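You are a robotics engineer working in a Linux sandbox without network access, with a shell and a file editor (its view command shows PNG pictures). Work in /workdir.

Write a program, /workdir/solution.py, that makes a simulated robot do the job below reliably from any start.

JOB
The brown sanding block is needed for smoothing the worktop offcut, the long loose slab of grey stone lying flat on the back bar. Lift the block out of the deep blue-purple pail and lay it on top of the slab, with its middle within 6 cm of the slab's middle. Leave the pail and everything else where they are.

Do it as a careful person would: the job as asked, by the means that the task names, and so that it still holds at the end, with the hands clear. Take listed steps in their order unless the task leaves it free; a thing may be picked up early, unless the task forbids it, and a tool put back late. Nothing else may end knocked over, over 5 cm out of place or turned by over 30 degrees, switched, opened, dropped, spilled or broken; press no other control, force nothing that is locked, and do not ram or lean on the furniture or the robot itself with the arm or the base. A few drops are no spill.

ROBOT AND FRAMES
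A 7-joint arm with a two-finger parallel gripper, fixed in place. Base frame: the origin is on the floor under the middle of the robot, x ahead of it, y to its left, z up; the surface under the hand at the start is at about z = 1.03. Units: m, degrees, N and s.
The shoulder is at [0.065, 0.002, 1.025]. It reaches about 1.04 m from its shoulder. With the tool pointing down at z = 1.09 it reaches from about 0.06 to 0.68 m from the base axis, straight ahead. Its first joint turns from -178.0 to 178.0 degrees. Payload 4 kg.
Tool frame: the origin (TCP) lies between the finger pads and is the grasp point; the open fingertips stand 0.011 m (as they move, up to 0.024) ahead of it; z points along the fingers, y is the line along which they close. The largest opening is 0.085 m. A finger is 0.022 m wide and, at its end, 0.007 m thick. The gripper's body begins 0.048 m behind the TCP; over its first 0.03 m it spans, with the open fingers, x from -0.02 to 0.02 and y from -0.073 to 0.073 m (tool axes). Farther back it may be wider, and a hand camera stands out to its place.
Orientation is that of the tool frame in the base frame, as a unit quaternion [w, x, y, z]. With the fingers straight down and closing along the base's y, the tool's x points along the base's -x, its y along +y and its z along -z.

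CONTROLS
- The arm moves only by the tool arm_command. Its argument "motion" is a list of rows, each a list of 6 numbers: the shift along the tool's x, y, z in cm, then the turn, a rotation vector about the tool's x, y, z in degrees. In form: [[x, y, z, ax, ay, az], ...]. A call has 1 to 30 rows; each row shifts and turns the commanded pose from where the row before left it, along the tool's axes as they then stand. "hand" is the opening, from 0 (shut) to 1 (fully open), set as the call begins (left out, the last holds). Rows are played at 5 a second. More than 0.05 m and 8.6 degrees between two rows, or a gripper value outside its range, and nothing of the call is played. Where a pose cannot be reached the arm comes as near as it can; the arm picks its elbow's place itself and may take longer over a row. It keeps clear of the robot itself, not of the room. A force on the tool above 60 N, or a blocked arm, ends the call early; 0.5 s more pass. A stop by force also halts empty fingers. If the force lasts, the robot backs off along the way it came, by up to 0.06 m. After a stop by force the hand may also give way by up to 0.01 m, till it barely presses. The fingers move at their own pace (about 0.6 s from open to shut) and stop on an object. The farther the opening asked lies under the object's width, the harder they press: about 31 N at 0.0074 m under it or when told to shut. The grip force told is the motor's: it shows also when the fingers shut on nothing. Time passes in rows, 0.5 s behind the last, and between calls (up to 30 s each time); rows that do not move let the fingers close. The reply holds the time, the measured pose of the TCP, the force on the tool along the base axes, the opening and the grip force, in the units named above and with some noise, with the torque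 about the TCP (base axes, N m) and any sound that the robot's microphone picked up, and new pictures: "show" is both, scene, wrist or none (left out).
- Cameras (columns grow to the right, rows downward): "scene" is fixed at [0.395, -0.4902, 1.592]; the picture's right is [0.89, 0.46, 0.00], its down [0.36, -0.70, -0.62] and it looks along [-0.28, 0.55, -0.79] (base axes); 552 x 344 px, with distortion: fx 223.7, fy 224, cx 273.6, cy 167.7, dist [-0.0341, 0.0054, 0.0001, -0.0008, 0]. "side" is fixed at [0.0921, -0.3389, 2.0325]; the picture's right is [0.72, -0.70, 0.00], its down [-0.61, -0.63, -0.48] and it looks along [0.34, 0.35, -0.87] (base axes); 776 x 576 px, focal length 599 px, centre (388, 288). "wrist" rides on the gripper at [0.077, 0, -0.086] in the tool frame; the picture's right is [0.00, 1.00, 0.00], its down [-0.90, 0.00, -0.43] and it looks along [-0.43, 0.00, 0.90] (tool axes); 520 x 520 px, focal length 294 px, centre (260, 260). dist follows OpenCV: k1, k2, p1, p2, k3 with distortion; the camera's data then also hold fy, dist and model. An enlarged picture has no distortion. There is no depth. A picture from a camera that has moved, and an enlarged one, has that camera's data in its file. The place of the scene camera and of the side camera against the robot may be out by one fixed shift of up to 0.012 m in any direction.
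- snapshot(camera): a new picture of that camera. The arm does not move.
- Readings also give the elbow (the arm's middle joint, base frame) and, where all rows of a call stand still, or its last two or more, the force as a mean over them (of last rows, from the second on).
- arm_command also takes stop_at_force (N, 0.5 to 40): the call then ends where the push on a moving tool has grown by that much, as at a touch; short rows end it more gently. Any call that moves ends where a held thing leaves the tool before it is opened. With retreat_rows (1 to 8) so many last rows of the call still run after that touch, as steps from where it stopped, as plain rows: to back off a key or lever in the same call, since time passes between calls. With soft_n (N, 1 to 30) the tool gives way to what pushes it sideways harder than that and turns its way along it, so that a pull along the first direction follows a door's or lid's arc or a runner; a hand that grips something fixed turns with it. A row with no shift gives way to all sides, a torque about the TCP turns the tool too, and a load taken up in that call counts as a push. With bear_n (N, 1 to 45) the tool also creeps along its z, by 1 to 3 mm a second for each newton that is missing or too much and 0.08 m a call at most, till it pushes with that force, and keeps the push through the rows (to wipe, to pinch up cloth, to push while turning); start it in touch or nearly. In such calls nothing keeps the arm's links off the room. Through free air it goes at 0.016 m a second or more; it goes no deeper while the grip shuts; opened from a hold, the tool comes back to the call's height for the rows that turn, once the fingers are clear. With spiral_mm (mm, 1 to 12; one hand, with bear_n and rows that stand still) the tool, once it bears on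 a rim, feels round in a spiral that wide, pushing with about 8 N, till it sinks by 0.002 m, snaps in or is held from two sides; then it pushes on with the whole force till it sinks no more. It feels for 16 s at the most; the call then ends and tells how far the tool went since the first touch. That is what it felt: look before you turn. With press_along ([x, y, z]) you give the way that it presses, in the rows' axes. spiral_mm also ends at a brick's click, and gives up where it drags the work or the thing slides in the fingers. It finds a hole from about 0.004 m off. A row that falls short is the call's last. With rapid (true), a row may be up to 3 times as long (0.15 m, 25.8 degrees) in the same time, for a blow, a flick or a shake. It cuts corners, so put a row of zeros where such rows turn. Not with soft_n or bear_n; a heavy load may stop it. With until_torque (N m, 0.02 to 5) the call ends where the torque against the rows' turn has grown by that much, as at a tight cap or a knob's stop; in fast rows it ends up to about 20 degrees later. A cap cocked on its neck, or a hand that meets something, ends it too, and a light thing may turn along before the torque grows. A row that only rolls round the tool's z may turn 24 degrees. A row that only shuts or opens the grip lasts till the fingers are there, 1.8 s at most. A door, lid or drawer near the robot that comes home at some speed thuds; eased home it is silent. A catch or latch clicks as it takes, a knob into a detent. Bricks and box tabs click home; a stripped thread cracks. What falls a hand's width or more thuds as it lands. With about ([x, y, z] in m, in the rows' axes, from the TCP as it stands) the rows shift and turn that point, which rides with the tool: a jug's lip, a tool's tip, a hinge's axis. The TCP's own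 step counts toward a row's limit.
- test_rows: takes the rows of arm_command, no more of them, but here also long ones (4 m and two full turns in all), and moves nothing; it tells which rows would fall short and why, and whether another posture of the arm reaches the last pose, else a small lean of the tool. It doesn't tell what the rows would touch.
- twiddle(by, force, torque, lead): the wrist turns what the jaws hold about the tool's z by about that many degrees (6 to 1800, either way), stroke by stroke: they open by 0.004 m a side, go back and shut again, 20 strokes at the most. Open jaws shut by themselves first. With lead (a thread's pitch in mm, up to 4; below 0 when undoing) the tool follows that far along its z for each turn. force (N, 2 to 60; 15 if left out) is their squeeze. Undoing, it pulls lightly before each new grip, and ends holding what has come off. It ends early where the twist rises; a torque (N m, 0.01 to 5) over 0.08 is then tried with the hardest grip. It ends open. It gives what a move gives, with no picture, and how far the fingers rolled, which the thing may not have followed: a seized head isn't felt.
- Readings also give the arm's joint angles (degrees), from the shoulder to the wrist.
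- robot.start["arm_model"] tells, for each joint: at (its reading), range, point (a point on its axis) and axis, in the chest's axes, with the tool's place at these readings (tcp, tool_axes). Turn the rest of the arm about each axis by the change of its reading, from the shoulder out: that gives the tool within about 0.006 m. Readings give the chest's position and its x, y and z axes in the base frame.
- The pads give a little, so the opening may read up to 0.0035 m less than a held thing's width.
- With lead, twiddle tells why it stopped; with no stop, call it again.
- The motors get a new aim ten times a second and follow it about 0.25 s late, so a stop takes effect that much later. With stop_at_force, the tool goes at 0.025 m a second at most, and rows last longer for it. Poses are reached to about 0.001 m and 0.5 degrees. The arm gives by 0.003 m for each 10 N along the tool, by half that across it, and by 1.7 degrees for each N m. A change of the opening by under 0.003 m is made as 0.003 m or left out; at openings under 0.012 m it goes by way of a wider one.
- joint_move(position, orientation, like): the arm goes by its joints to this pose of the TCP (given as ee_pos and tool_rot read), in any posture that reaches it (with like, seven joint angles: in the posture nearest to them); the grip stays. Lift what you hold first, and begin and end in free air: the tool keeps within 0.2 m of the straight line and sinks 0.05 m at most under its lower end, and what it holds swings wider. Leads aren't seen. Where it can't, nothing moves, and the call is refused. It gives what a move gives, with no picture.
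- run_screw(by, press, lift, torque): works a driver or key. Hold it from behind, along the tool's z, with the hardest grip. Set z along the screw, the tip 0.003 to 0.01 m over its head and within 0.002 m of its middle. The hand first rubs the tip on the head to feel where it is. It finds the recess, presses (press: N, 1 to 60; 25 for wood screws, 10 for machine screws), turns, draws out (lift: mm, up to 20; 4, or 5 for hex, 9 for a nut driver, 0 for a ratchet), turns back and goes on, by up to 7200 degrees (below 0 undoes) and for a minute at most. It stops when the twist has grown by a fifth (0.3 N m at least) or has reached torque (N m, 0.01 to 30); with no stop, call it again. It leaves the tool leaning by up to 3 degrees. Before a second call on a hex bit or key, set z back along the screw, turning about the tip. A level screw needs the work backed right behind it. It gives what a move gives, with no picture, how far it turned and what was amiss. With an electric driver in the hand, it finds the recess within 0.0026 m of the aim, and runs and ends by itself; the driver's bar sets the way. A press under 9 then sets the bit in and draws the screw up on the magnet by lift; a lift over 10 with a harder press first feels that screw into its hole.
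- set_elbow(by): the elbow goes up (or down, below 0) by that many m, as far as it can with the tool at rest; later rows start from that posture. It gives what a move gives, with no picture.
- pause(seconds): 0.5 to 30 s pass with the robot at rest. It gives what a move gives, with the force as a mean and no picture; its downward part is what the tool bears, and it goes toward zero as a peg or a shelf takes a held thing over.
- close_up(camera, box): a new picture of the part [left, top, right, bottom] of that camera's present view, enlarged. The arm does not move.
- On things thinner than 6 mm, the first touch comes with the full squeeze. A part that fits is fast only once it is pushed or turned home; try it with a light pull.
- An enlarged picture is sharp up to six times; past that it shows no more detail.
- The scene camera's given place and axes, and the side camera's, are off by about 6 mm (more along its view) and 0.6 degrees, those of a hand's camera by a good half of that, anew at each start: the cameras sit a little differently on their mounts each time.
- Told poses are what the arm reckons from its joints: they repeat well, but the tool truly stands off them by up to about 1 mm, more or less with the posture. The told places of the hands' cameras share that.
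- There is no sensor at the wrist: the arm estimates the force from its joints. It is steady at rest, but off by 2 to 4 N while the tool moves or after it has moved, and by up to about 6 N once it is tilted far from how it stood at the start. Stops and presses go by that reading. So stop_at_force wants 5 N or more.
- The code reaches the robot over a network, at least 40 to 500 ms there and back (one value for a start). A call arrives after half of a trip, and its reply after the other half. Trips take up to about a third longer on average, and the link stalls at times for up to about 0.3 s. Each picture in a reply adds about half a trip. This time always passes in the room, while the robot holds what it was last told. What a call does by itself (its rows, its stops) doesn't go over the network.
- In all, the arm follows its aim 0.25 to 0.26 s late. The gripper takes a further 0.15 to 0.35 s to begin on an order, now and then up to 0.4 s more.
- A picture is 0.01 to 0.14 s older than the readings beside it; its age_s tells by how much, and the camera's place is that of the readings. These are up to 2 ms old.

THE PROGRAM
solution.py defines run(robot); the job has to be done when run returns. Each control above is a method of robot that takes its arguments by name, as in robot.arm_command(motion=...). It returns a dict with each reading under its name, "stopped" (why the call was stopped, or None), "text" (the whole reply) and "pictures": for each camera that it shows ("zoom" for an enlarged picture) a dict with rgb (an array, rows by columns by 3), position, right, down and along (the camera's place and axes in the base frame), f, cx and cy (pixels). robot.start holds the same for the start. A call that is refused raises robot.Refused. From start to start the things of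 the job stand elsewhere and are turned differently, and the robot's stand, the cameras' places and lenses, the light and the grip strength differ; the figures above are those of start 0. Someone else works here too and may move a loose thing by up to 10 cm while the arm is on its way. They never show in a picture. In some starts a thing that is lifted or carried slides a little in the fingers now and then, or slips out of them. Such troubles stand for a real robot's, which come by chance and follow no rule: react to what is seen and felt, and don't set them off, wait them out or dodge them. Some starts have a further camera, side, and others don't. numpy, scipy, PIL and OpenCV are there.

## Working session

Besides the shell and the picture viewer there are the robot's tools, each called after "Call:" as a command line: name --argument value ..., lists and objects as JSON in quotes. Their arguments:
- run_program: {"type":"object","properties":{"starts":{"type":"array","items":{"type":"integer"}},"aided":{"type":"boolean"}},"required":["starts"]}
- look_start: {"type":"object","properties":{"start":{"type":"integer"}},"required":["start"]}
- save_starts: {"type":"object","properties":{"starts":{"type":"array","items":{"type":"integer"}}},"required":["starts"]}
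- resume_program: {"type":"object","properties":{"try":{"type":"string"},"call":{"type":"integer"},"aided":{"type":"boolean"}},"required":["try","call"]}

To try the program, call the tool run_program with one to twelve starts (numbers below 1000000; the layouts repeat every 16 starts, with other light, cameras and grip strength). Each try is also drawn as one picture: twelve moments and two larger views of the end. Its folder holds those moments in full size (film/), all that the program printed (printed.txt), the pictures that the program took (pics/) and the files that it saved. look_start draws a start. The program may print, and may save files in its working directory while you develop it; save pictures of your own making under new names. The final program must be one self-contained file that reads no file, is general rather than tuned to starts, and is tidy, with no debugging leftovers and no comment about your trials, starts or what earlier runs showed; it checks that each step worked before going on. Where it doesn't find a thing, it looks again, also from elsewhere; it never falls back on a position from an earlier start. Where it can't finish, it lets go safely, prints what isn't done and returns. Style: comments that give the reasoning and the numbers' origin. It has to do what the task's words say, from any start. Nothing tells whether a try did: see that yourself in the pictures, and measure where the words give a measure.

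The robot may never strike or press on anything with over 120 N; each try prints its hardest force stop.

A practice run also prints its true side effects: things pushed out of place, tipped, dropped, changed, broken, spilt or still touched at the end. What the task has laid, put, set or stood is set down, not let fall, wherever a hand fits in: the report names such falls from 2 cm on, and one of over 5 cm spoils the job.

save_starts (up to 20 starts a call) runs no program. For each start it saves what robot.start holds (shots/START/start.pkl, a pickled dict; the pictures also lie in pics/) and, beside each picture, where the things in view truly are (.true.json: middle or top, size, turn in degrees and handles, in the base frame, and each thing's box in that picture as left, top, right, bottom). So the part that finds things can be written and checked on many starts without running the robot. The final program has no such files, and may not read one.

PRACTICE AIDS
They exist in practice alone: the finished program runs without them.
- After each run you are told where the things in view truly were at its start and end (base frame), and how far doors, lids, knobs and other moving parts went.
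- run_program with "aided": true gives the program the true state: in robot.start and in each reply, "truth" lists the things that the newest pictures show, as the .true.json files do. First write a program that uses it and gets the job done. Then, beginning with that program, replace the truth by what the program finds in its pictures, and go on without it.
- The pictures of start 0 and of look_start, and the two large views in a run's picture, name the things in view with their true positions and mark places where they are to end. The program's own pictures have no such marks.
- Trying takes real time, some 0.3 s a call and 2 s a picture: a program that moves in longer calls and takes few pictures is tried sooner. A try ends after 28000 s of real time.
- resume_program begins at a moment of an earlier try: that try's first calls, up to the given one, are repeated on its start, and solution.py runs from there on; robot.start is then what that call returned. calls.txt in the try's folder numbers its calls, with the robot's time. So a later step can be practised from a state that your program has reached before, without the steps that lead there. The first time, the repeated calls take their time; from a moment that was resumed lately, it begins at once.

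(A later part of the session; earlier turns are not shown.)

```bash
cd /workdir && ls -la . src runs && cat src/a_head.py src/b_see.py
```

```text
.:
total 92
drwxr-xr-x  8 agent agent  4096 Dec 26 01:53 .
drwxr-xr-x 22 root  root   4096 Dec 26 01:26 ..
-rw-r--r--  1 agent agent  1235 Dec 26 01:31 base.py
-rw-r--r--  1 agent agent   382 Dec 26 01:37 data.py
-rw-r--r--  1 agent agent  1096 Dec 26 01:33 hand.py
-rw-r--r--  1 agent agent   455 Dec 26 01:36 mm.py
-rw-r--r--  1 agent agent   679 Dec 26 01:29 mont.py
drwxr-xr-x  2 agent agent  4096 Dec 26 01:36 my
drwxr-xr-x  2 agent agent  4096 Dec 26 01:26 pics
drwxr-xr-x 32 agent agent  4096 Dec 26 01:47 runs
drwxr-xr-x 17 agent agent  4096 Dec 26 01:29 shots
-rw-r--r--  1 agent agent 11368 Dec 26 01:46 solution.py
drwxr-xr-x  2 agent agent  4096 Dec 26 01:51 src
drwxr-xr-x  3 agent agent  4096 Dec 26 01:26 start0
-rw-r--r--  1 agent agent   641 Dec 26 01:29 summ.py
-rw-r--r--  1 agent agent  1159 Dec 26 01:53 t_b.py
-rw-r--r--  1 agent agent   643 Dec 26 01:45 t_p.py
-rw-r--r--  1 agent agent   516 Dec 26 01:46 t_pail.py
-rw-r--r--  1 agent agent   717 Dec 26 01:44 t_slab.py
-rw-r--r--  1 agent agent   461 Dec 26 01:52 t_v.py
-rw-r--r--  1 agent agent   655 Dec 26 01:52 viz.py

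runs:
total 128
drwxr-xr-x 32 agent agent 4096 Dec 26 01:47 .
drwxr-xr-x  8 agent agent 4096 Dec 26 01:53 ..
drwxr-xr-x  4 agent agent 4096 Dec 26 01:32 002_start3
drwxr-xr-x  4 agent agent 4096 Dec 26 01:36 003_start0
drwxr-xr-x  4 agent agent 4096 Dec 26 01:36 003_start1
drwxr-xr-x  4 agent agent 4096 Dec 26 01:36 003_start10
drwxr-xr-x  4 agent agent 4096 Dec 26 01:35 003_start11
drwxr-xr-x  4 agent agent 4096 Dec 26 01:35 003_start12
drwxr-xr-x  4 agent agent 4096 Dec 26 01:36 003_start2
drwxr-xr-x  4 agent agent 4096 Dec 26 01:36 003_start3
drwxr-xr-x  4 agent agent 4096 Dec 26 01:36 003_start5
drwxr-xr-x  4 agent agent 4096 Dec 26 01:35 003_start6
drwxr-xr-x  4 agent agent 4096 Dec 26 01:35 003_start7
drwxr-xr-x  4 agent agent 4096 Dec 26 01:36 003_start8
drwxr-xr-x  4 agent agent 4096 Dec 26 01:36 003_start9
drwxr-xr-x  4 agent agent 4096 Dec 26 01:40 004_start0
drwxr-xr-x  4 agent agent 4096 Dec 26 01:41 004_start10
drwxr-xr-x  4 agent agent 4096 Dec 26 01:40 004_start12
drwxr-xr-x  4 agent agent 4096 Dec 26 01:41 004_start6
drwxr-xr-x  4 agent agent 4096 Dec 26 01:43 005_start0
drwxr-xr-x  4 agent agent 4096 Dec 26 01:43 005_start12
drwxr-xr-x  4 agent agent 4096 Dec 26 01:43 005_start9
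drwxr-xr-x  4 agent agent 4096 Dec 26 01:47 006_start0
drwxr-xr-x  4 agent agent 4096 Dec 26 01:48 006_start1
drwxr-xr-x  4 agent agent 4096 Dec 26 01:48 006_start10
drwxr-xr-x  4 agent agent 4096 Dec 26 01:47 006_start11
drwxr-xr-x  4 agent agent 4096 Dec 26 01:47 006_start2
drwxr-xr-x  4 agent agent 4096 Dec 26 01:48 006_start3
drwxr-xr-x  4 agent agent 4096 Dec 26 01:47 006_start5
drwxr-xr-x  4 agent agent 4096 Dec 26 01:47 006_start7
drwxr-xr-x  4 agent agent 4096 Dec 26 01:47 006_start8
drwxr-xr-x  4 agent agent 4096 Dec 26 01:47 006_start9

src:
total 48
drwxr-xr-x 2 agent agent 4096 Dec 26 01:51 .
drwxr-xr-x 8 agent agent 4096 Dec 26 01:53 ..
-rw-r--r-- 1 agent agent 1444 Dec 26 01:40 a_head.py
-rw-r--r-- 1 agent agent 5319 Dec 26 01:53 b_block.py
-rw-r--r-- 1 agent agent 5448 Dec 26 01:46 b_see.py
-rw-r--r-- 1 agent agent 7671 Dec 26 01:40 c_plan.py
-rw-r--r-- 1 agent agent 2509 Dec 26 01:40 dev_aided.py
-rw-r--r-- 1 agent agent 2253 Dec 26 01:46 dev_drop.py
-rw-r--r-- 1 agent agent  746 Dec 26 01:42 dev_jm.py
"""Lift the sanding block out of the pail and lay it on the middle of the stone slab."""
from dataclasses import dataclass

import cv2
import numpy as np
from scipy.optimize import least_squares
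from scipy.spatial.transform import Rotation

BAR_Z = 1.03
SLAB_SIZE = np.array([0.34, 0.84])
SLAB_Z = BAR_Z + 0.02
BLOCK_SIZE = np.array([0.11, 0.062, 0.03])
RIM_Z = BAR_Z + 0.18
PAIL_FLOOR_Z = BAR_Z + 0.004
PAIL_RADII = (0.11, 0.13)
PAIL_WALL = 0.009

SHOULDER = np.array([0.06, 0.0, 1.025])
UPPER_ARM, FOREARM, WRIST_TO_TCP = 0.421, 0.314, 0.31
REACH = 0.718
WRIST_BEND = 112.0
CAMERA_IN_TOOL = np.array([0.077, 0.0, -0.086])
UP = np.array([0.0, 0.0, 1.0])


def direction(degrees):
    return np.array([np.cos(np.radians(degrees)), np.sin(np.radians(degrees)), 0.0])


def bearing(point):
    return np.degrees(np.arctan2(point[1] - SHOULDER[1], point[0] - SHOULDER[0]))


def wrap(degrees):
    return (degrees + 180.0) % 360.0 - 180.0


def about(axis, degrees):
    return Rotation.from_euler(axis, degrees, degrees=True)


def tool_turn(heading, tilt):
    return about("z", heading) * about("x", 180) * about("y", tilt)


@dataclass
class Slab:
    centre: np.ndarray
    yaw: float

    def margin(self, point):
        local = about("z", -self.yaw).apply(np.r_[point[:2] - self.centre, 0.0])[:2]
        return np.min(SLAB_SIZE / 2 - np.abs(local))


@dataclass
class Block:
    centre: np.ndarray
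    turn: Rotation
    size: np.ndarray


class View:
    def __init__(self, picture, holding=False):
        self.rgb = picture["rgb"]
        self.origin = np.array(picture["position"])
        self.axes = np.array([picture["right"], picture["down"], picture["along"]])
        self.focal = picture["f"]
        self.middle = np.array([picture["cx"], picture["cy"]])
        self.log = np.log(cv2.GaussianBlur(self.rgb.astype(np.float32), (0, 0), 0.8) + 8.0)
        rows, columns = np.indices(self.rgb.shape[:2])
        aside, below = np.abs(columns - self.middle[0]) / self.focal, (rows - self.middle[1]) / self.focal
        self.free = ~((below > 0.6) | ((aside > 0.28) & (below > 0.1) & (aside < 0.46 + 1.2 * below)))
        if holding:
            self.free &= ~((below > -0.55) & (aside < 0.48))

    def project(self, points):
        local = (points - self.origin) @ self.axes.T
        return self.middle + self.focal * local[..., :2] / np.maximum(local[..., 2:], 1e-3)

    def on_level(self, pixels, z):
        rays = (np.asarray(pixels) - self.middle) / self.focal @ self.axes[:2] + self.axes[2]
        return self.origin + rays * (z - self.origin[2]) / np.minimum(rays[..., 2:], -1e-3)

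    def sample(self, image, pixels):
        pixels = pixels.astype(np.float32)
        return cv2.remap(image.astype(np.float32), pixels[..., 0], pixels[..., 1], cv2.INTER_LINEAR)


def grown(mask, radius):
    disc = cv2.getStructuringElement(cv2.MORPH_ELLIPSE, (2 * abs(radius) + 1,) * 2)
    change = cv2.dilate if radius > 0 else cv2.erode
    return change(mask.astype(np.uint8), disc, borderType=cv2.BORDER_CONSTANT, borderValue=0) > 0


def outlines(mask, least_area):
    found, _ = cv2.findContours(mask.astype(np.uint8), cv2.RETR_EXTERNAL, cv2.CHAIN_APPROX_NONE)
    return [line[:, 0] for line in found if cv2.contourArea(line) > least_area]


def pail_outline(view, pail):
    ring = np.array([direction(a) for a in range(0, 360, 6)])
    points = np.vstack([np.r_[pail, z] + radius * ring for z, radius in zip((BAR_Z, RIM_Z), PAIL_RADII)])
    return cv2.convexHull(np.clip(view.project(points), -1e4, 1e4).astype(np.float32))[:, 0]


def filled(view, polygon):
    return cv2.fillPoly(np.zeros(view.free.shape, np.uint8), [np.round(polygon).astype(np.int32)], 1) > 0


def find_pail(view):
    cell, span = 0.003, 190
    steps = np.arange(-span, span + 1) * cell
    below = view.on_level(view.middle - [0, 0.2 * view.focal], RIM_Z)
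    points = below + np.stack(np.meshgrid(steps, steps, [0.0], indexing="ij"), -1)[:, :, 0]
    pixels = view.project(points)
    purple = view.sample(view.log @ np.float32([0.4, -1.4, 1.0]), pixels)
    purple[view.sample(view.free, pixels) < 0.99] = np.nan
    border = int(PAIL_RADII[1] / cell) + 4

    def at(radius, angle):
        x, y = np.round(radius / cell * direction(angle)[:2]).astype(int) + border
        return purple[x:x + len(steps) - 2 * border, y:y + len(steps) - 2 * border]

    angles = range(0, 360, 5)
    rise = sum(np.nan_to_num(np.clip((at(PAIL_RADII[1] - 0.005, a) - at(PAIL_RADII[1] + 0.006, a)) / 0.25, -1, 1))
               for a in angles) / len(angles)
    return points[border:-border, border:-border][rise >= rise.max() - 0.03].mean(0)[:2], rise.max()


CELL = 0.004


def slab_scores(views, usable, around, yaw, half_span):
    half = np.round(SLAB_SIZE / 2 / CELL).astype(int)
    xs, ys = (np.arange(-n, n + 1) * CELL for n in half + np.round(np.array(half_span) / CELL).astype(int))
    flat = np.stack(np.meshgrid(xs, ys, [0.0], indexing="ij"), -1)[:, :, 0]
    points = np.r_[around, SLAB_Z] + flat @ about("z", yaw).as_matrix().T
    edges, looks = np.zeros((2,) + flat.shape[:2], np.float32), np.zeros(flat.shape[:2], np.float32)
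    for view, mask in zip(views, usable):
        pixels = view.project(points)
        image, seen = view.sample(view.log, pixels), view.sample(mask, pixels) > 0.99
        looks += seen
        for axis, stretch in enumerate(((15, 1), (1, 15))):
            step = cv2.blur(np.gradient(image, axis=axis) * seen[..., None], stretch)
            edges[axis] += np.clip((np.abs(step).max(-1) - 0.012) / 0.02, 0, 1) * seen
    edges /= np.maximum(looks, 1)
    wide = [cv2.dilate(edges[0], np.ones((3, 1))), cv2.dilate(edges[1], np.ones((1, 3)))]
    along = cv2.blur(wide[0], (2 * half[1] - 5, 1))
    across = cv2.blur(wide[1], (1, 2 * half[0] - 5))
    within = cv2.blur(edges[0] + edges[1], (2 * half[1] - 15, 2 * half[0] - 15))

    def shifted(image, x, y):
        return image[half[0] + x:image.shape[0] - half[0] + x, half[1] + y:image.shape[1] - half[1] + y]

    sides = np.array([shifted(along, -half[0], 0), shifted(along, half[0], 0),
                      shifted(across, 0, -half[1]), shifted(across, 0, half[1])])
    return shifted(points, 0, 0)[..., :2], sides.mean(0) - 3 * shifted(within, 0, 0), sides


def find_slab(views, pail):
    usable = [grown(view.free & ~filled(view, pail_outline(view, pail)), -4) for view in views]
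    peaks = []
    for yaw in np.arange(-30.0, 30.1, 1.5):
        centres, score, sides = slab_scores(views, usable, np.array([0.55, 0.3]), yaw, (0.5, 0.75))
        peaks.append((centres, score, sides, yaw))
    centres, score, sides, yaw = max(peaks, key=lambda p: p[1].max())
    at = np.unravel_index(score.argmax(), score.shape)
    rival = max(s[np.linalg.norm(c - centres[at], axis=-1) > 0.04].max() for c, s, _, _ in peaks)
    return Slab(centres[at], yaw), score[at], rival, sides[:, at[0], at[1]]
```

```bash
cd /workdir && cat src/b_block.py src/c_plan.py
```

```text
def brown_patches(view):
    cell, span = 0.003, 200
    steps = np.arange(-span, span + 1) * cell
    below = view.on_level(view.middle - [0, 0.2 * view.focal], SLAB_Z + 0.02)
    points = below + np.stack(np.meshgrid(steps, steps, [0.0], indexing="ij"), -1)[:, :, 0]
    pixels = view.project(points)
    seen = view.sample(view.free, pixels) > 0.99
    image = view.sample(cv2.GaussianBlur(view.log, (0, 0), 1.0), pixels)
    disc = cv2.getStructuringElement(cv2.MORPH_ELLIPSE, (33, 33))
    patches = []
    for red_weight, thresholds in ((1.0, (0.15, 0.25, 0.4, 0.6, 0.8)), (2.0, (0.4, 0.8, 1.3, 1.8))):
        brown = (red_weight * image[..., 0] - image[..., 2]) * seen - 9 * ~seen
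        raised = cv2.morphologyEx(brown.astype(np.float32), cv2.MORPH_TOPHAT, disc)
        for threshold in thresholds:
            for line in outlines(grown(grown(raised > threshold, -2), 2), 0.0012 / cell**2):
                (column, row), sides, angle = cv2.minAreaRect(line)
                solid = cv2.contourArea(line) / (sides[0] * sides[1])
                red, green, blue = np.median(image[cv2.fillPoly(np.zeros(seen.shape, np.uint8), [line], 1) > 0], axis=0)
                if (0.05 < max(sides) * cell < 0.15 and min(sides) * cell < 0.095 and solid > 0.7
                        and 0.05 < red - green < 0.75 and red > blue):
                    centre = below + cell * np.array([row - span, column - span, 0.0])
                    patches.append((solid, centre, -angle + (90 if sides[0] > sides[1] else 0)))
    distinct = []
    for _, centre, yaw in sorted(patches, key=lambda p: -p[0]):
        if all(np.linalg.norm(centre - other) > 0.012 for other, _ in distinct):
            distinct.append((centre, yaw))
    return distinct


def top_edges(block):
    corners = np.array([[1, 1, 1], [-1, 1, 1], [-1, -1, 1], [1, -1, 1]]) * block.size / 2
    corners = block.centre + block.turn.apply(corners)
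    along = np.linspace(0.08, 0.92, 32)[:, None]
    points = np.array([a + along * (b - a) for a, b in zip(corners, np.roll(corners, -1, 0))])
    outward = block.turn.apply([[0, 1, 0], [-1, 0, 0], [0, -1, 0], [1, 0, 0]])
    return points.reshape(16, 8, 3), np.repeat(outward, 4, axis=0)


def edge_marks(view, block, search):
    points, outward = top_edges(block)
    shifts = np.linspace(-search, search, 41)
    sight = view.origin - points.mean(1)
    pixel = np.linalg.norm(sight[0]) / view.focal
    gap = max(1.5 * pixel, search / 6, 0.0012)

    def profile(image, extra):
        moved = points[:, :, None] + outward[:, None, None] * (shifts + extra)[:, None]
        return view.sample(image, view.project(moved.reshape(128, len(shifts), 3))).reshape(16, 8, len(shifts), -1).mean(1)

    side_shows = (sight * outward).sum(1) / (sight @ block.turn.apply(UP)) * block.size[2] > 2.5 * pixel
    weights = np.where(side_shows[:, None], [1.0, 0.0, -0.2], [1.3, 0.0, -1.0])
    inner = profile(view.rgb, -gap)
    drop = ((inner - profile(view.rgb, gap)) * weights[:, None]).sum(-1)
    best = np.arange(16), np.argmax(drop * (1 - 0.3 * (shifts / search)**2), axis=1)
    seen = profile(view.free, 0.0)[best][:, 0] > 0.99
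    marks = view.project(points.mean(1) + outward * shifts[best[1], None])
    return marks, seen, seen & (drop[best] > 0.1 * inner[best][:, 0] + 3)


def fit_block(views, guess, firm=False):
    def posed(change):
        return Block(guess.centre + change[:3], guess.turn * Rotation.from_rotvec(change[3:6]), guess.size)

    def misses(change):
        points, _ = top_edges(posed(change))
        result = []
        for view, (marks, _, found) in zip(views, sightings):
            start, end = view.project(points[:, 0]), view.project(points[:, -1])
            normal = (end - start)[:, ::-1] * [1, -1] / np.linalg.norm(end - start, axis=1, keepdims=True)
            result.append((((marks - start) * normal).sum(1) - change[6]) * found)
        return np.concatenate(result)

    pull = np.array([1, 1, 1e4, 1e3, 1e3, 0.1, 1] if firm else [1, 1, 30, 2, 2, 0.1, 1.5])
    change = np.zeros(7)
    for search in (0.018, 0.012, 0.006, 0.004):
        sightings = [edge_marks(view, posed(change), search) for view in views]
        change = least_squares(lambda c: np.r_[misses(c), pull * c], change, loss="soft_l1",
                               x_scale=[0.01] * 3 + [0.2] * 3 + [5]).x
    seen, found = (np.concatenate([s[i] for s in sightings]) for i in (1, 2))
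    block = posed(change)
    pixel = np.repeat([np.linalg.norm(block.centre - view.origin) / view.focal for view in views], 16)
    agree = (found & (np.abs(misses(change)) < np.maximum(1.3, 0.0015 / pixel))).reshape(-1, 4, 4)
    sides = agree.sum((0, 2)) / np.maximum(seen.reshape(-1, 4, 4).sum((0, 2)), 2)
    block.swell = change[6]
    return block, (sides.mean() + sides.min()) / 2


def find_block(views):
    best, best_quality = None, 0.0
    for centre, yaw in brown_patches(views[-1]):
        for order in ((0, 1, 2), (0, 2, 1), (1, 2, 0)):
            size = BLOCK_SIZE[list(order)]
            top = views[-1].on_level(views[-1].project(centre), BAR_Z + 0.01 + size[2])
            block, quality = fit_block(views, Block(top - size[2] / 2 * UP, about("z", yaw), size))
            if quality > best_quality:
                best, best_quality = block, quality
    return best, best_quality


def posture(position, turn):
    fingers = turn.apply(UP)
    wrist = position - WRIST_TO_TCP * fingers - SHOULDER
    span = np.linalg.norm(wrist)
    elbow = np.arccos(np.clip((span**2 - UPPER_ARM**2 - FOREARM**2) / (2 * UPPER_ARM * FOREARM), -1, 1))
    swing = bearing(wrist + SHOULDER)
    upper = np.arccos(wrist[2] / span) - np.arctan2(FOREARM * np.sin(elbow), UPPER_ARM + FOREARM * np.cos(elbow))
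    forearm = np.sin(upper + elbow) * direction(swing) + np.cos(upper + elbow) * UP
    bend = np.degrees(np.arccos(np.clip(forearm @ fingers, -1, 1)))
    side = turn.apply([0.0, 1.0, 0.0])
    roll = wrap(np.degrees(np.arctan2(side[0], -side[1])) - swing)
    return span, [swing, np.degrees(upper), 0.0, np.degrees(elbow), 0.0, bend, roll]


def in_reach(position, turn):
    span, joints = posture(position, turn)
    return span <= REACH and joints[5] <= WRIST_BEND


def leaned(position, turn, degrees):
    return Rotation.from_rotvec(np.radians(degrees) * direction(bearing(position) - 90)) * turn


def within_reach(position, turn):
    for degrees in range(0, 61):
        if in_reach(position, leaned(position, turn, degrees)):
            break
    return position, leaned(position, turn, degrees)


def box_points(x, y, z):
    axes = [np.linspace(a, b, int(np.ceil((b - a) / 0.015)) + 1) for a, b in (x, y, z)]
    grid = np.stack(np.meshgrid(*axes), -1).reshape(-1, 3)
    on_face = np.isclose(grid, grid.min(0)) | np.isclose(grid, grid.max(0))
    return grid[on_face.sum(1) >= 2]


def tube_points(radius, z):
    return np.array([radius * direction(a) + h * UP for a in range(0, 360, 30) for h in np.arange(*z, 0.015)])


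HAND = np.vstack([
    box_points((-0.011, 0.011), (-0.05, 0.05), (-0.02, 0.018)),
    box_points((-0.02, 0.02), (-0.073, 0.073), (-0.09, -0.025)),
    box_points((0.058, 0.106), (-0.022, 0.022), (-0.116, -0.077)),
    box_points((0.04, 0.08), (-0.047, 0.047), (-0.185, -0.135)),
    box_points((-0.06, -0.035), (-0.02, 0.02), (-0.135, -0.085)),
    tube_points(0.042, (-0.24, -0.075)),
    tube_points(0.06, (-0.37, -0.24)),
])


def pail_clearance(points, pail, inside):
    radial = np.linalg.norm(points[..., :2] - pail, axis=-1)
    wall = np.interp(points[..., 2], (BAR_Z, RIM_Z), PAIL_RADII)
    gap = wall - PAIL_WALL - radial if inside else radial - wall
    over = np.maximum(points[..., 2] - RIM_Z, 0.0)
    return np.where(gap > 0, np.hypot(gap, over), np.where(over > 0, over, gap)).min(-1)


def in_pail(point, pail):
    return np.linalg.norm(point[:2] - pail) < PAIL_RADII[1] - PAIL_WALL


GRIP_HEIGHT = 0.025
CARRY_HEIGHT = 0.02
ROOM = 0.025


@dataclass
class Grip:
    tilt: float
    along: float
    size: np.ndarray

    @property
    def height(self):
        return max(GRIP_HEIGHT, self.size[2] - 0.015)

    def pose(self, centre, turn):
        offset = [self.along, 0.0, self.height - self.size[2] / 2]
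        return centre + turn.apply(offset), turn * tool_turn(0, self.tilt)

    def resting(self, spot, heading, lift=0.0):
        return self.pose(np.r_[spot[:2], SLAB_Z + self.size[2] / 2 + lift], about("z", heading))

    def reaches(self, spot):
        return in_reach(*self.resting(spot, bearing(spot), CARRY_HEIGHT))

    def load(self):
        centre, turn = self.pose(np.zeros(3), Rotation.identity())
        return turn.inv().apply(box_points(*np.outer(self.size / 2, [-1, 1])) - centre)


def way_up(position, turn, pail, load, top):
    inside = in_pail(position, pail)
    shape = np.vstack([HAND, load])
    steps = np.array([[x, y, 0.0] for x in np.linspace(-0.012, 0.012, 7) for y in np.linspace(-0.012, 0.012, 7)])
    way, least = [(position, turn)], pail_clearance(position + turn.apply(HAND), pail, inside)
    foot = position[2]
    for z in np.linspace(foot, top, int(np.ceil((top - foot) / 0.02)) + 1)[1:]:
        position, turn = within_reach(np.r_[position[:2], z], turn)
        if z > foot + 0.04:
            room = pail_clearance(position + turn.apply(shape) + steps[:, None], pail, inside)
            best = np.argmax(np.minimum(room, ROOM) - 0.2 * np.linalg.norm(steps, axis=1))
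            position, turn = within_reach(position + steps[best], turn)
        least = min(least, pail_clearance(position + turn.apply(HAND), pail, inside))
        way.append((position, turn))
    return way, least


def plan_grasp(block, pail, goal):
    inside = in_pail(block.centre, pail)
    options = []
    for half_turn in (0, 180):
        turn = block.turn * about("z", half_turn)
        for tilt in np.arange(-15.0, 56.0, 2.5):
            for along in (-0.025, -0.012, 0.0, 0.012, 0.025):
                grip = Grip(tilt, along * block.size[0] / BLOCK_SIZE[0], block.size)
                if tilt > 35 and along > -0.02:
                    continue
                pose = grip.pose(block.centre, turn)
                roll = abs(posture(*pose)[1][6])
                if roll > 160 or not in_reach(pose[0] + 0.01 * UP, pose[1]):
                    continue
                room = pail_clearance(pose[0] + pose[1].apply(HAND), pail, inside)
                merit = (min(room, ROOM) + 0.004 * grip.reaches(goal) - 0.05 * abs(along)
                         - 2e-5 * abs(tilt - 10) - 1e-5 * roll)
                if not inside and not grip.reaches(goal):
                    merit += 1e-4 * tilt - 0.006
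                options.append((merit, grip, pose))
    best = None
    for merit, grip, pose in sorted(options, key=lambda o: -o[0])[:12]:
        top = RIM_Z + 0.065 if inside else pose[0][2] + 0.08
        way, room = way_up(*pose, pail, grip.load(), top)
        merit += min(room, ROOM)
        if best is None or merit > best[0]:
            best = merit, grip, way, room
    return best and best[1:]


def plan_spot(grip, slab, pail):
    if grip.reaches(slab.centre):
        return slab.centre
    spots = [slab.centre + about("z", slab.yaw).apply([x, y, 0.0])[:2]
             for x in np.linspace(-0.08, 0.08, 9) for y in np.linspace(-0.32, 0.32, 33)]
    spots = [s for s in spots if grip.reaches(s + 0.02 * direction(bearing(s))[:2])]
    return max(spots, key=lambda s: slab.margin(s) - np.linalg.norm(s - slab.centre), default=None)


class Arm:
    def __init__(self, robot):
        self.robot = robot
        self.reply = robot.start

    @property
    def pose(self):
        w, x, y, z = self.reply["tool_rot"]
        return np.array(self.reply["ee_pos"]), Rotation.from_quat([x, y, z, w])

    def follow(self, way, step=0.03, **options):
        position, turn = self.pose
        rows = []
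        for goal, goal_turn in way:
            spin = (turn.inv() * goal_turn).as_rotvec()
            count = int(np.ceil(max(np.linalg.norm(goal - position) / step, np.linalg.norm(spin) / np.radians(6), 1)))
            for i in range(count):
                axes = turn * Rotation.from_rotvec(spin * i / count)
                rows.append(np.r_[100 * axes.inv().apply(goal - position) / count, np.degrees(spin) / count].tolist())
            position, turn = goal, goal_turn
        for first in range(0, len(rows), 30):
            self.reply = self.robot.arm_command(motion=rows[first:first + 30], **options)
            if self.reply["stopped"]:
                return False
        return np.linalg.norm(self.pose[0] - position) < 0.008

    def swing(self, position, turn):
        x, y, z, w = turn.as_quat().tolist()
        like = [float(j) for j in posture(position, turn)[1]]
        self.reply = self.robot.joint_move(position=position.tolist(), orientation=[w, x, y, z], like=like)

    def grip(self, opening):
        self.reply = self.robot.arm_command(motion=[[0.0] * 6], hand=opening)
        return self.reply["finger_gap"]
```

```bash
cd /workdir && cat src/dev_aided.py src/dev_drop.py; cat data.py mm.py viz.py t_b.py t_v.py t_slab.py t_pail.py
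```

```text
def ring(az,r,z,tilt):
    return SHOULDER*[1,1,0]+r*direction(az)+z*UP, tool_turn(az,tilt)
def run(robot):
    import json
    arm=Arm(robot); T={t['name']:t for t in robot.start['truth']}; log=[]
    def st(tag):
        r=arm.reply; print(tag,r['time'],r['stopped'],r['ee_pos'],r['joint angles'],r['contact_force'],r['finger_gap'],r['gripper_force'])
    def snap(tag):
        r=robot.snapshot(camera='wrist'); T.update({t['name']:t for t in r['truth']}); log.append((tag,dict(T),arm.reply['finger_gap']))
        json.dump(log,open('log.json','w')); b=T['sanding block']; print('   snap',tag,b['centre'],b['yaw'],b['tilt'])
    p,R=arm.pose
    arm.follow([(np.r_[p[:2],1.33],leaned(p,R,25))])
    for w in (ring(55,.40,1.44,45),ring(15,.30,1.43,35),ring(-25,.30,1.43,35)):
        arm.swing(*w); st('look'); snap('sweep')
    for attempt in range(4):
        s=T['worktop offcut']; slab=Slab(np.array(s['centre'][:2]),s['yaw']); pail=np.array(T['purple pail']['centre'][:2])
        b=T['sanding block']; c=np.array(b['centre'])
        if attempt and np.linalg.norm(c[:2]-slab.centre)<0.03: break
        block=Block(c,about('z',b['yaw']),BLOCK_SIZE)
        grip,way,room=plan_grasp(block,pail,slab.centre); print(grip,room)
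        inside=in_pail(c,pail)
        if inside:
            arm.swing(*within_reach(np.r_[way[-1][0][:2],1.30],way[-1][1])); st('hover'); snap('hover')
        arm.follow(way[:2:-1],hand=1); st('near'); snap('near')
        arm.follow(way[2::-1],step=0.005,stop_at_force=8); st('at')
        arm.grip(0); st('shut'); snap('shut')
        ok=arm.follow(way[1:] if inside else way[1:2],step=0.02); st('up'); snap('up')
        spot=plan_spot(grip,slab,pail); print('spot',spot,slab)
        q,Q=grip.resting(spot,bearing(spot),CARRY_HEIGHT)
        w=[]
        if inside:
            p,R=arm.pose; d=(q-p)[:2]; d/=np.linalg.norm(d)
            w.append(within_reach(np.r_[pail+0.27*d,p[2]],R))
        if ok: ok=arm.follow(w+[(q,Q)]); st('over'); snap('over')
        if ok: arm.follow([(q-(CARRY_HEIGHT+0.012)*UP,Q)],step=0.002,stop_at_force=6); st('touch')
        arm.grip(1); st('open')
        p,R=arm.pose
        arm.follow([within_reach(p+0.04*UP-0.04*R.apply(UP),R)]); st('off'); snap('off')
        p,R=arm.pose
        arm.follow([within_reach(np.r_[p[:2]-0.08*direction(bearing(p))[:2],1.30],leaned(p,R,max(0,30-grip.tilt)))]); st('high'); snap('high')
    arm.swing(*ring(55,.40,1.44,45)); snap('sweep')
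    print(robot.snapshot(camera='scene')['text'][:100])


def ring(az,r,z,tilt):
    return SHOULDER*[1,1,0]+r*direction(az)+z*UP, tool_turn(az,tilt)
def run(robot):
    import json
    arm=Arm(robot); T={t['name']:t for t in robot.start['truth']}; log=[]
    def snap(tag):
        r=robot.snapshot(camera='wrist'); T.update({t['name']:t for t in r['truth']}); log.append((tag,dict(T),arm.reply['finger_gap']))
        json.dump(log,open('log.json','w')); b=T['sanding block']; print('   snap',tag,b['centre'],b['yaw'],b['tilt'],b['foot_top_z'],b['size'])
    p,R=arm.pose
    arm.follow([(np.r_[p[:2],1.33],leaned(p,R,25))])
    arm.swing(*ring(-25,.30,1.43,35)); snap('sweep')
    s=T['worktop offcut']; slab=Slab(np.array(s['centre'][:2]),s['yaw']); pail=np.array(T['purple pail']['centre'][:2])
    b=T['sanding block']; c=np.array(b['centre'])
    grip,way,room=plan_grasp(Block(c,about('z',b['yaw']),BLOCK_SIZE),pail,slab.centre)
    arm.swing(*within_reach(np.r_[way[-1][0][:2],1.30],way[-1][1]))
    arm.follow(way[::-1],hand=1); arm.grip(0); arm.follow(way[1:]); p,R=arm.pose
    mode=MODES[round(c[1],3)]
    end=slab.centre+about('z',slab.yaw).apply([0,-0.42*np.sign(np.cos(np.radians(slab.yaw))),0])[:2]
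    if mode[0]=='rim': arm.follow([within_reach(p+[0,mode[1],0],R)])
    if mode[0]=='edge': arm.follow([within_reach(np.r_[end[0],end[1]+mode[1],p[2]],R)])
    if mode[0]=='roll':
        arm.follow([within_reach(np.r_[0.5,end[1]+0.2,p[2]],R)]); arm.follow([(np.r_[0.5,end[1]+0.2,mode[2]],about('x',mode[1])*tool_turn(0,mode[3]))])
    print(arm.reply['stopped'],arm.pose[0]); arm.grip(1); robot.pause(seconds=1); snap('dropped')
    p,R=arm.pose; arm.follow([within_reach(np.r_[p[:2],1.31],tool_turn(0,25))])
    for az in (15,-25): arm.swing(*ring(az,.30,1.43,35)); snap('sweep')
    c=np.array(T['sanding block']['centre'])
    arm.swing(*within_reach(np.r_[c[:2],1.30],tool_turn(bearing(c),25))); snap('hover')
    arm.follow([within_reach(np.r_[c[:2]+[-0.07,0.05],1.28],tool_turn(bearing(c)-10,35))]); snap('hover2')
    json.dump(T,open('truth.json','w'))
MODES={-0.33:('rim',0.11),-0.2:('rim',0.14),-0.089:('edge',-0.012),-0.163:('roll',75,1.14,12),-0.147:('rim',0.125),-0.167:('edge',0.008),-0.183:('rim',0.155),-0.23:('rim',0.10),-0.24:('roll',0,1.2,75),-0.28:('roll',-55,1.25,12)}
import json,glob,cv2,numpy as np
def load(f):
    f=f[:-4] if f.endswith('.png') else f
    c={k:(np.array(v) if isinstance(v,list) else v) for k,v in json.load(open(f+'.json')).items()}
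    c['rgb']=cv2.imread(f+'.png')[:,:,::-1].copy(); return c
def wrist(d): return [load(f) for f in sorted(glob.glob(d+'/pics/*wrist.png'))]
def truth(d): return json.load(open(d+'/truth.json'))
import sys,glob,cv2,numpy as np
def mont(files,out,cols,size=None,gamma=1.0):
    ims=[]
    for f in files:
        im=cv2.imread(f) if isinstance(f,str) else f
        if size: im=cv2.resize(im,size,interpolation=cv2.INTER_AREA)
        if gamma!=1: im=(255*(im/255.)**gamma).astype(np.uint8)
        ims.append(im)
    while len(ims)%cols: ims.append(ims[0]*0)
    cv2.imwrite(out,np.vstack([np.hstack(ims[i:i+cols]) for i in range(0,len(ims),cols)]))
import numpy as np,cv2
def crop(v,blocks,G,half=None,size=360,marks=None):
    c=v.project(blocks[0].centre); h=half or int(0.085*v.focal/np.linalg.norm(blocks[0].centre-v.origin))
    k=size/(2*h); M=np.array([[k,0,-k*(c[0]-h)],[0,k,-k*(c[1]-h)]])
    im=cv2.warpAffine((255*(v.rgb[:,:,::-1]/255.)**0.75).astype(np.uint8),M,(size,size),flags=cv2.INTER_CUBIC)
    for b,col in zip(blocks,((0,255,0),(0,255,255),(255,255,0))):
        P=b.centre+b.turn.apply(np.array([[1,1,1],[-1,1,1],[-1,-1,1],[1,-1,1]])*b.size/2)
        u=v.project(P)@M[:,:2].T+M[:,2]
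        cv2.polylines(im,[np.round(u*16).astype(np.int32)],True,col,1,cv2.LINE_AA,4)
    return im
import sys,time
exec(open('src/a_head.py').read()+open('src/b_see.py').read()+open('src/b_block.py').read())
from data import *
np.set_printoptions(precision=3,suppress=True)
def rep(tag,V,b):
    t=time.time(); B,q=find_block(V)
    if B is None: print(tag,'none'); return
    ax=B.turn.apply([1,0,0]); yaw=np.degrees(np.arctan2(ax[1],ax[0])); tilt=np.degrees(np.arccos(B.turn.apply(UP)[2]))
    print(tag,np.round((B.centre-b['centre'])*1000),f"yaw {(yaw-b['yaw']+90)%180-90:.1f} tilt {tilt:.1f}/{b['tilt']} h {B.size[2]} q {q:.2f} sw {B.swell:.1f} n {len(brown_patches(V[-1]))} {time.time()-t:.1f}s")
if __name__=='__main__':
  for n in (0,1,2,3,5,6,7,8,9,10,11,12):
    d=f'runs/003_start{n}'; V=[View(c) for c in wrist(d)]; b=truth(d)['sanding block']
    rep(f'{n} sweep',V[4:5],b); rep(f'{n} both',V[4:6],b)
    print('    others',[ (len(brown_patches(v)),round(find_block([v])[1],2)) for v in V[2:4]])
  for n in (1,3,5,7,10):
    d=f'runs/006_start{n}'; V=[View(c) for c in wrist(d)]; b=truth(d)['sanding block']
    rep(f'{n} drop sweep15',V[3:4],b); rep(f'{n} drop sweep-25',V[4:5],b); rep(f'{n} drop one',V[5:6],b); rep(f'{n} drop both',V[5:7],b)
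from t_b import *; from viz import crop; from mm import mont
ims=[]
for d,ii in (('003_start3',(4,5)),('003_start6',(4,5)),('003_start10',(4,5)),('006_start1',(5,6)),('006_start5',(5,6)),('006_start7',(5,6))):
    d='runs/'+d; V=[View(c) for c in wrist(d)]; b=truth(d)['sanding block']; V=[V[i] for i in ii]
    Bt=Block(np.array(b['centre']),about('z',b['yaw']),BLOCK_SIZE); B,q=fit_block(V,Bt)
    ims+=[crop(v,[B,Bt],None) for v in V]
mont(ims,'my/a.png',4)
import sys,time
exec(open('src/a_head.py').read()+open('src/b_see.py').read())
from data import *
np.set_printoptions(precision=3,suppress=True)
for n in (0,1,2,3,5,6,7,8,9,10,11,12):
    d=f'runs/003_start{n}'; V=[View(c) for c in wrist(d)]; T=truth(d)
    P=np.array(T['purple pail']['centre'][:2]); S=T['worktop offcut']
    s=''
    for v in V[1:]:
        p,sh=find_pail(v); s+=f' {(p-P)*1000 if p is not None else None} {sh:.2f} |' if p is None else f' {np.round((p-P)*1000)} {sh:.2f} |'
    print(n,'pail',s)
    t=time.time(); sl,sc,rv,sd=find_slab(V[1:5],P)
    print('    slab',np.round((sl.centre-S['centre'][:2])*1000),round((sl.yaw-S['yaw']+90)%180-90,1),f'{sc:.2f} {rv:.2f}',sd,f'{time.time()-t:.1f}s')
import sys,time
exec(open('src/a_head.py').read()+open('src/b_see.py').read())
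from data import *
np.set_printoptions(precision=3,suppress=True)
for n in (0,1,2,3,5,6,7,8,9,10,11,12):
    d=f'runs/003_start{n}'; V=[View(c) for c in wrist(d)]; T=truth(d)
    P=np.array(T['purple pail']['centre'][:2]); S=T['worktop offcut']
    s=''
    for v in V[1:]:
        p,sh=find_pail(v); s+=f' {(p-P)*1000 if p is not None else None} {sh:.2f} |' if p is None else f' {np.round((p-P)*1000)} {sh:.2f} |'
    print(n,'pail',s)
```

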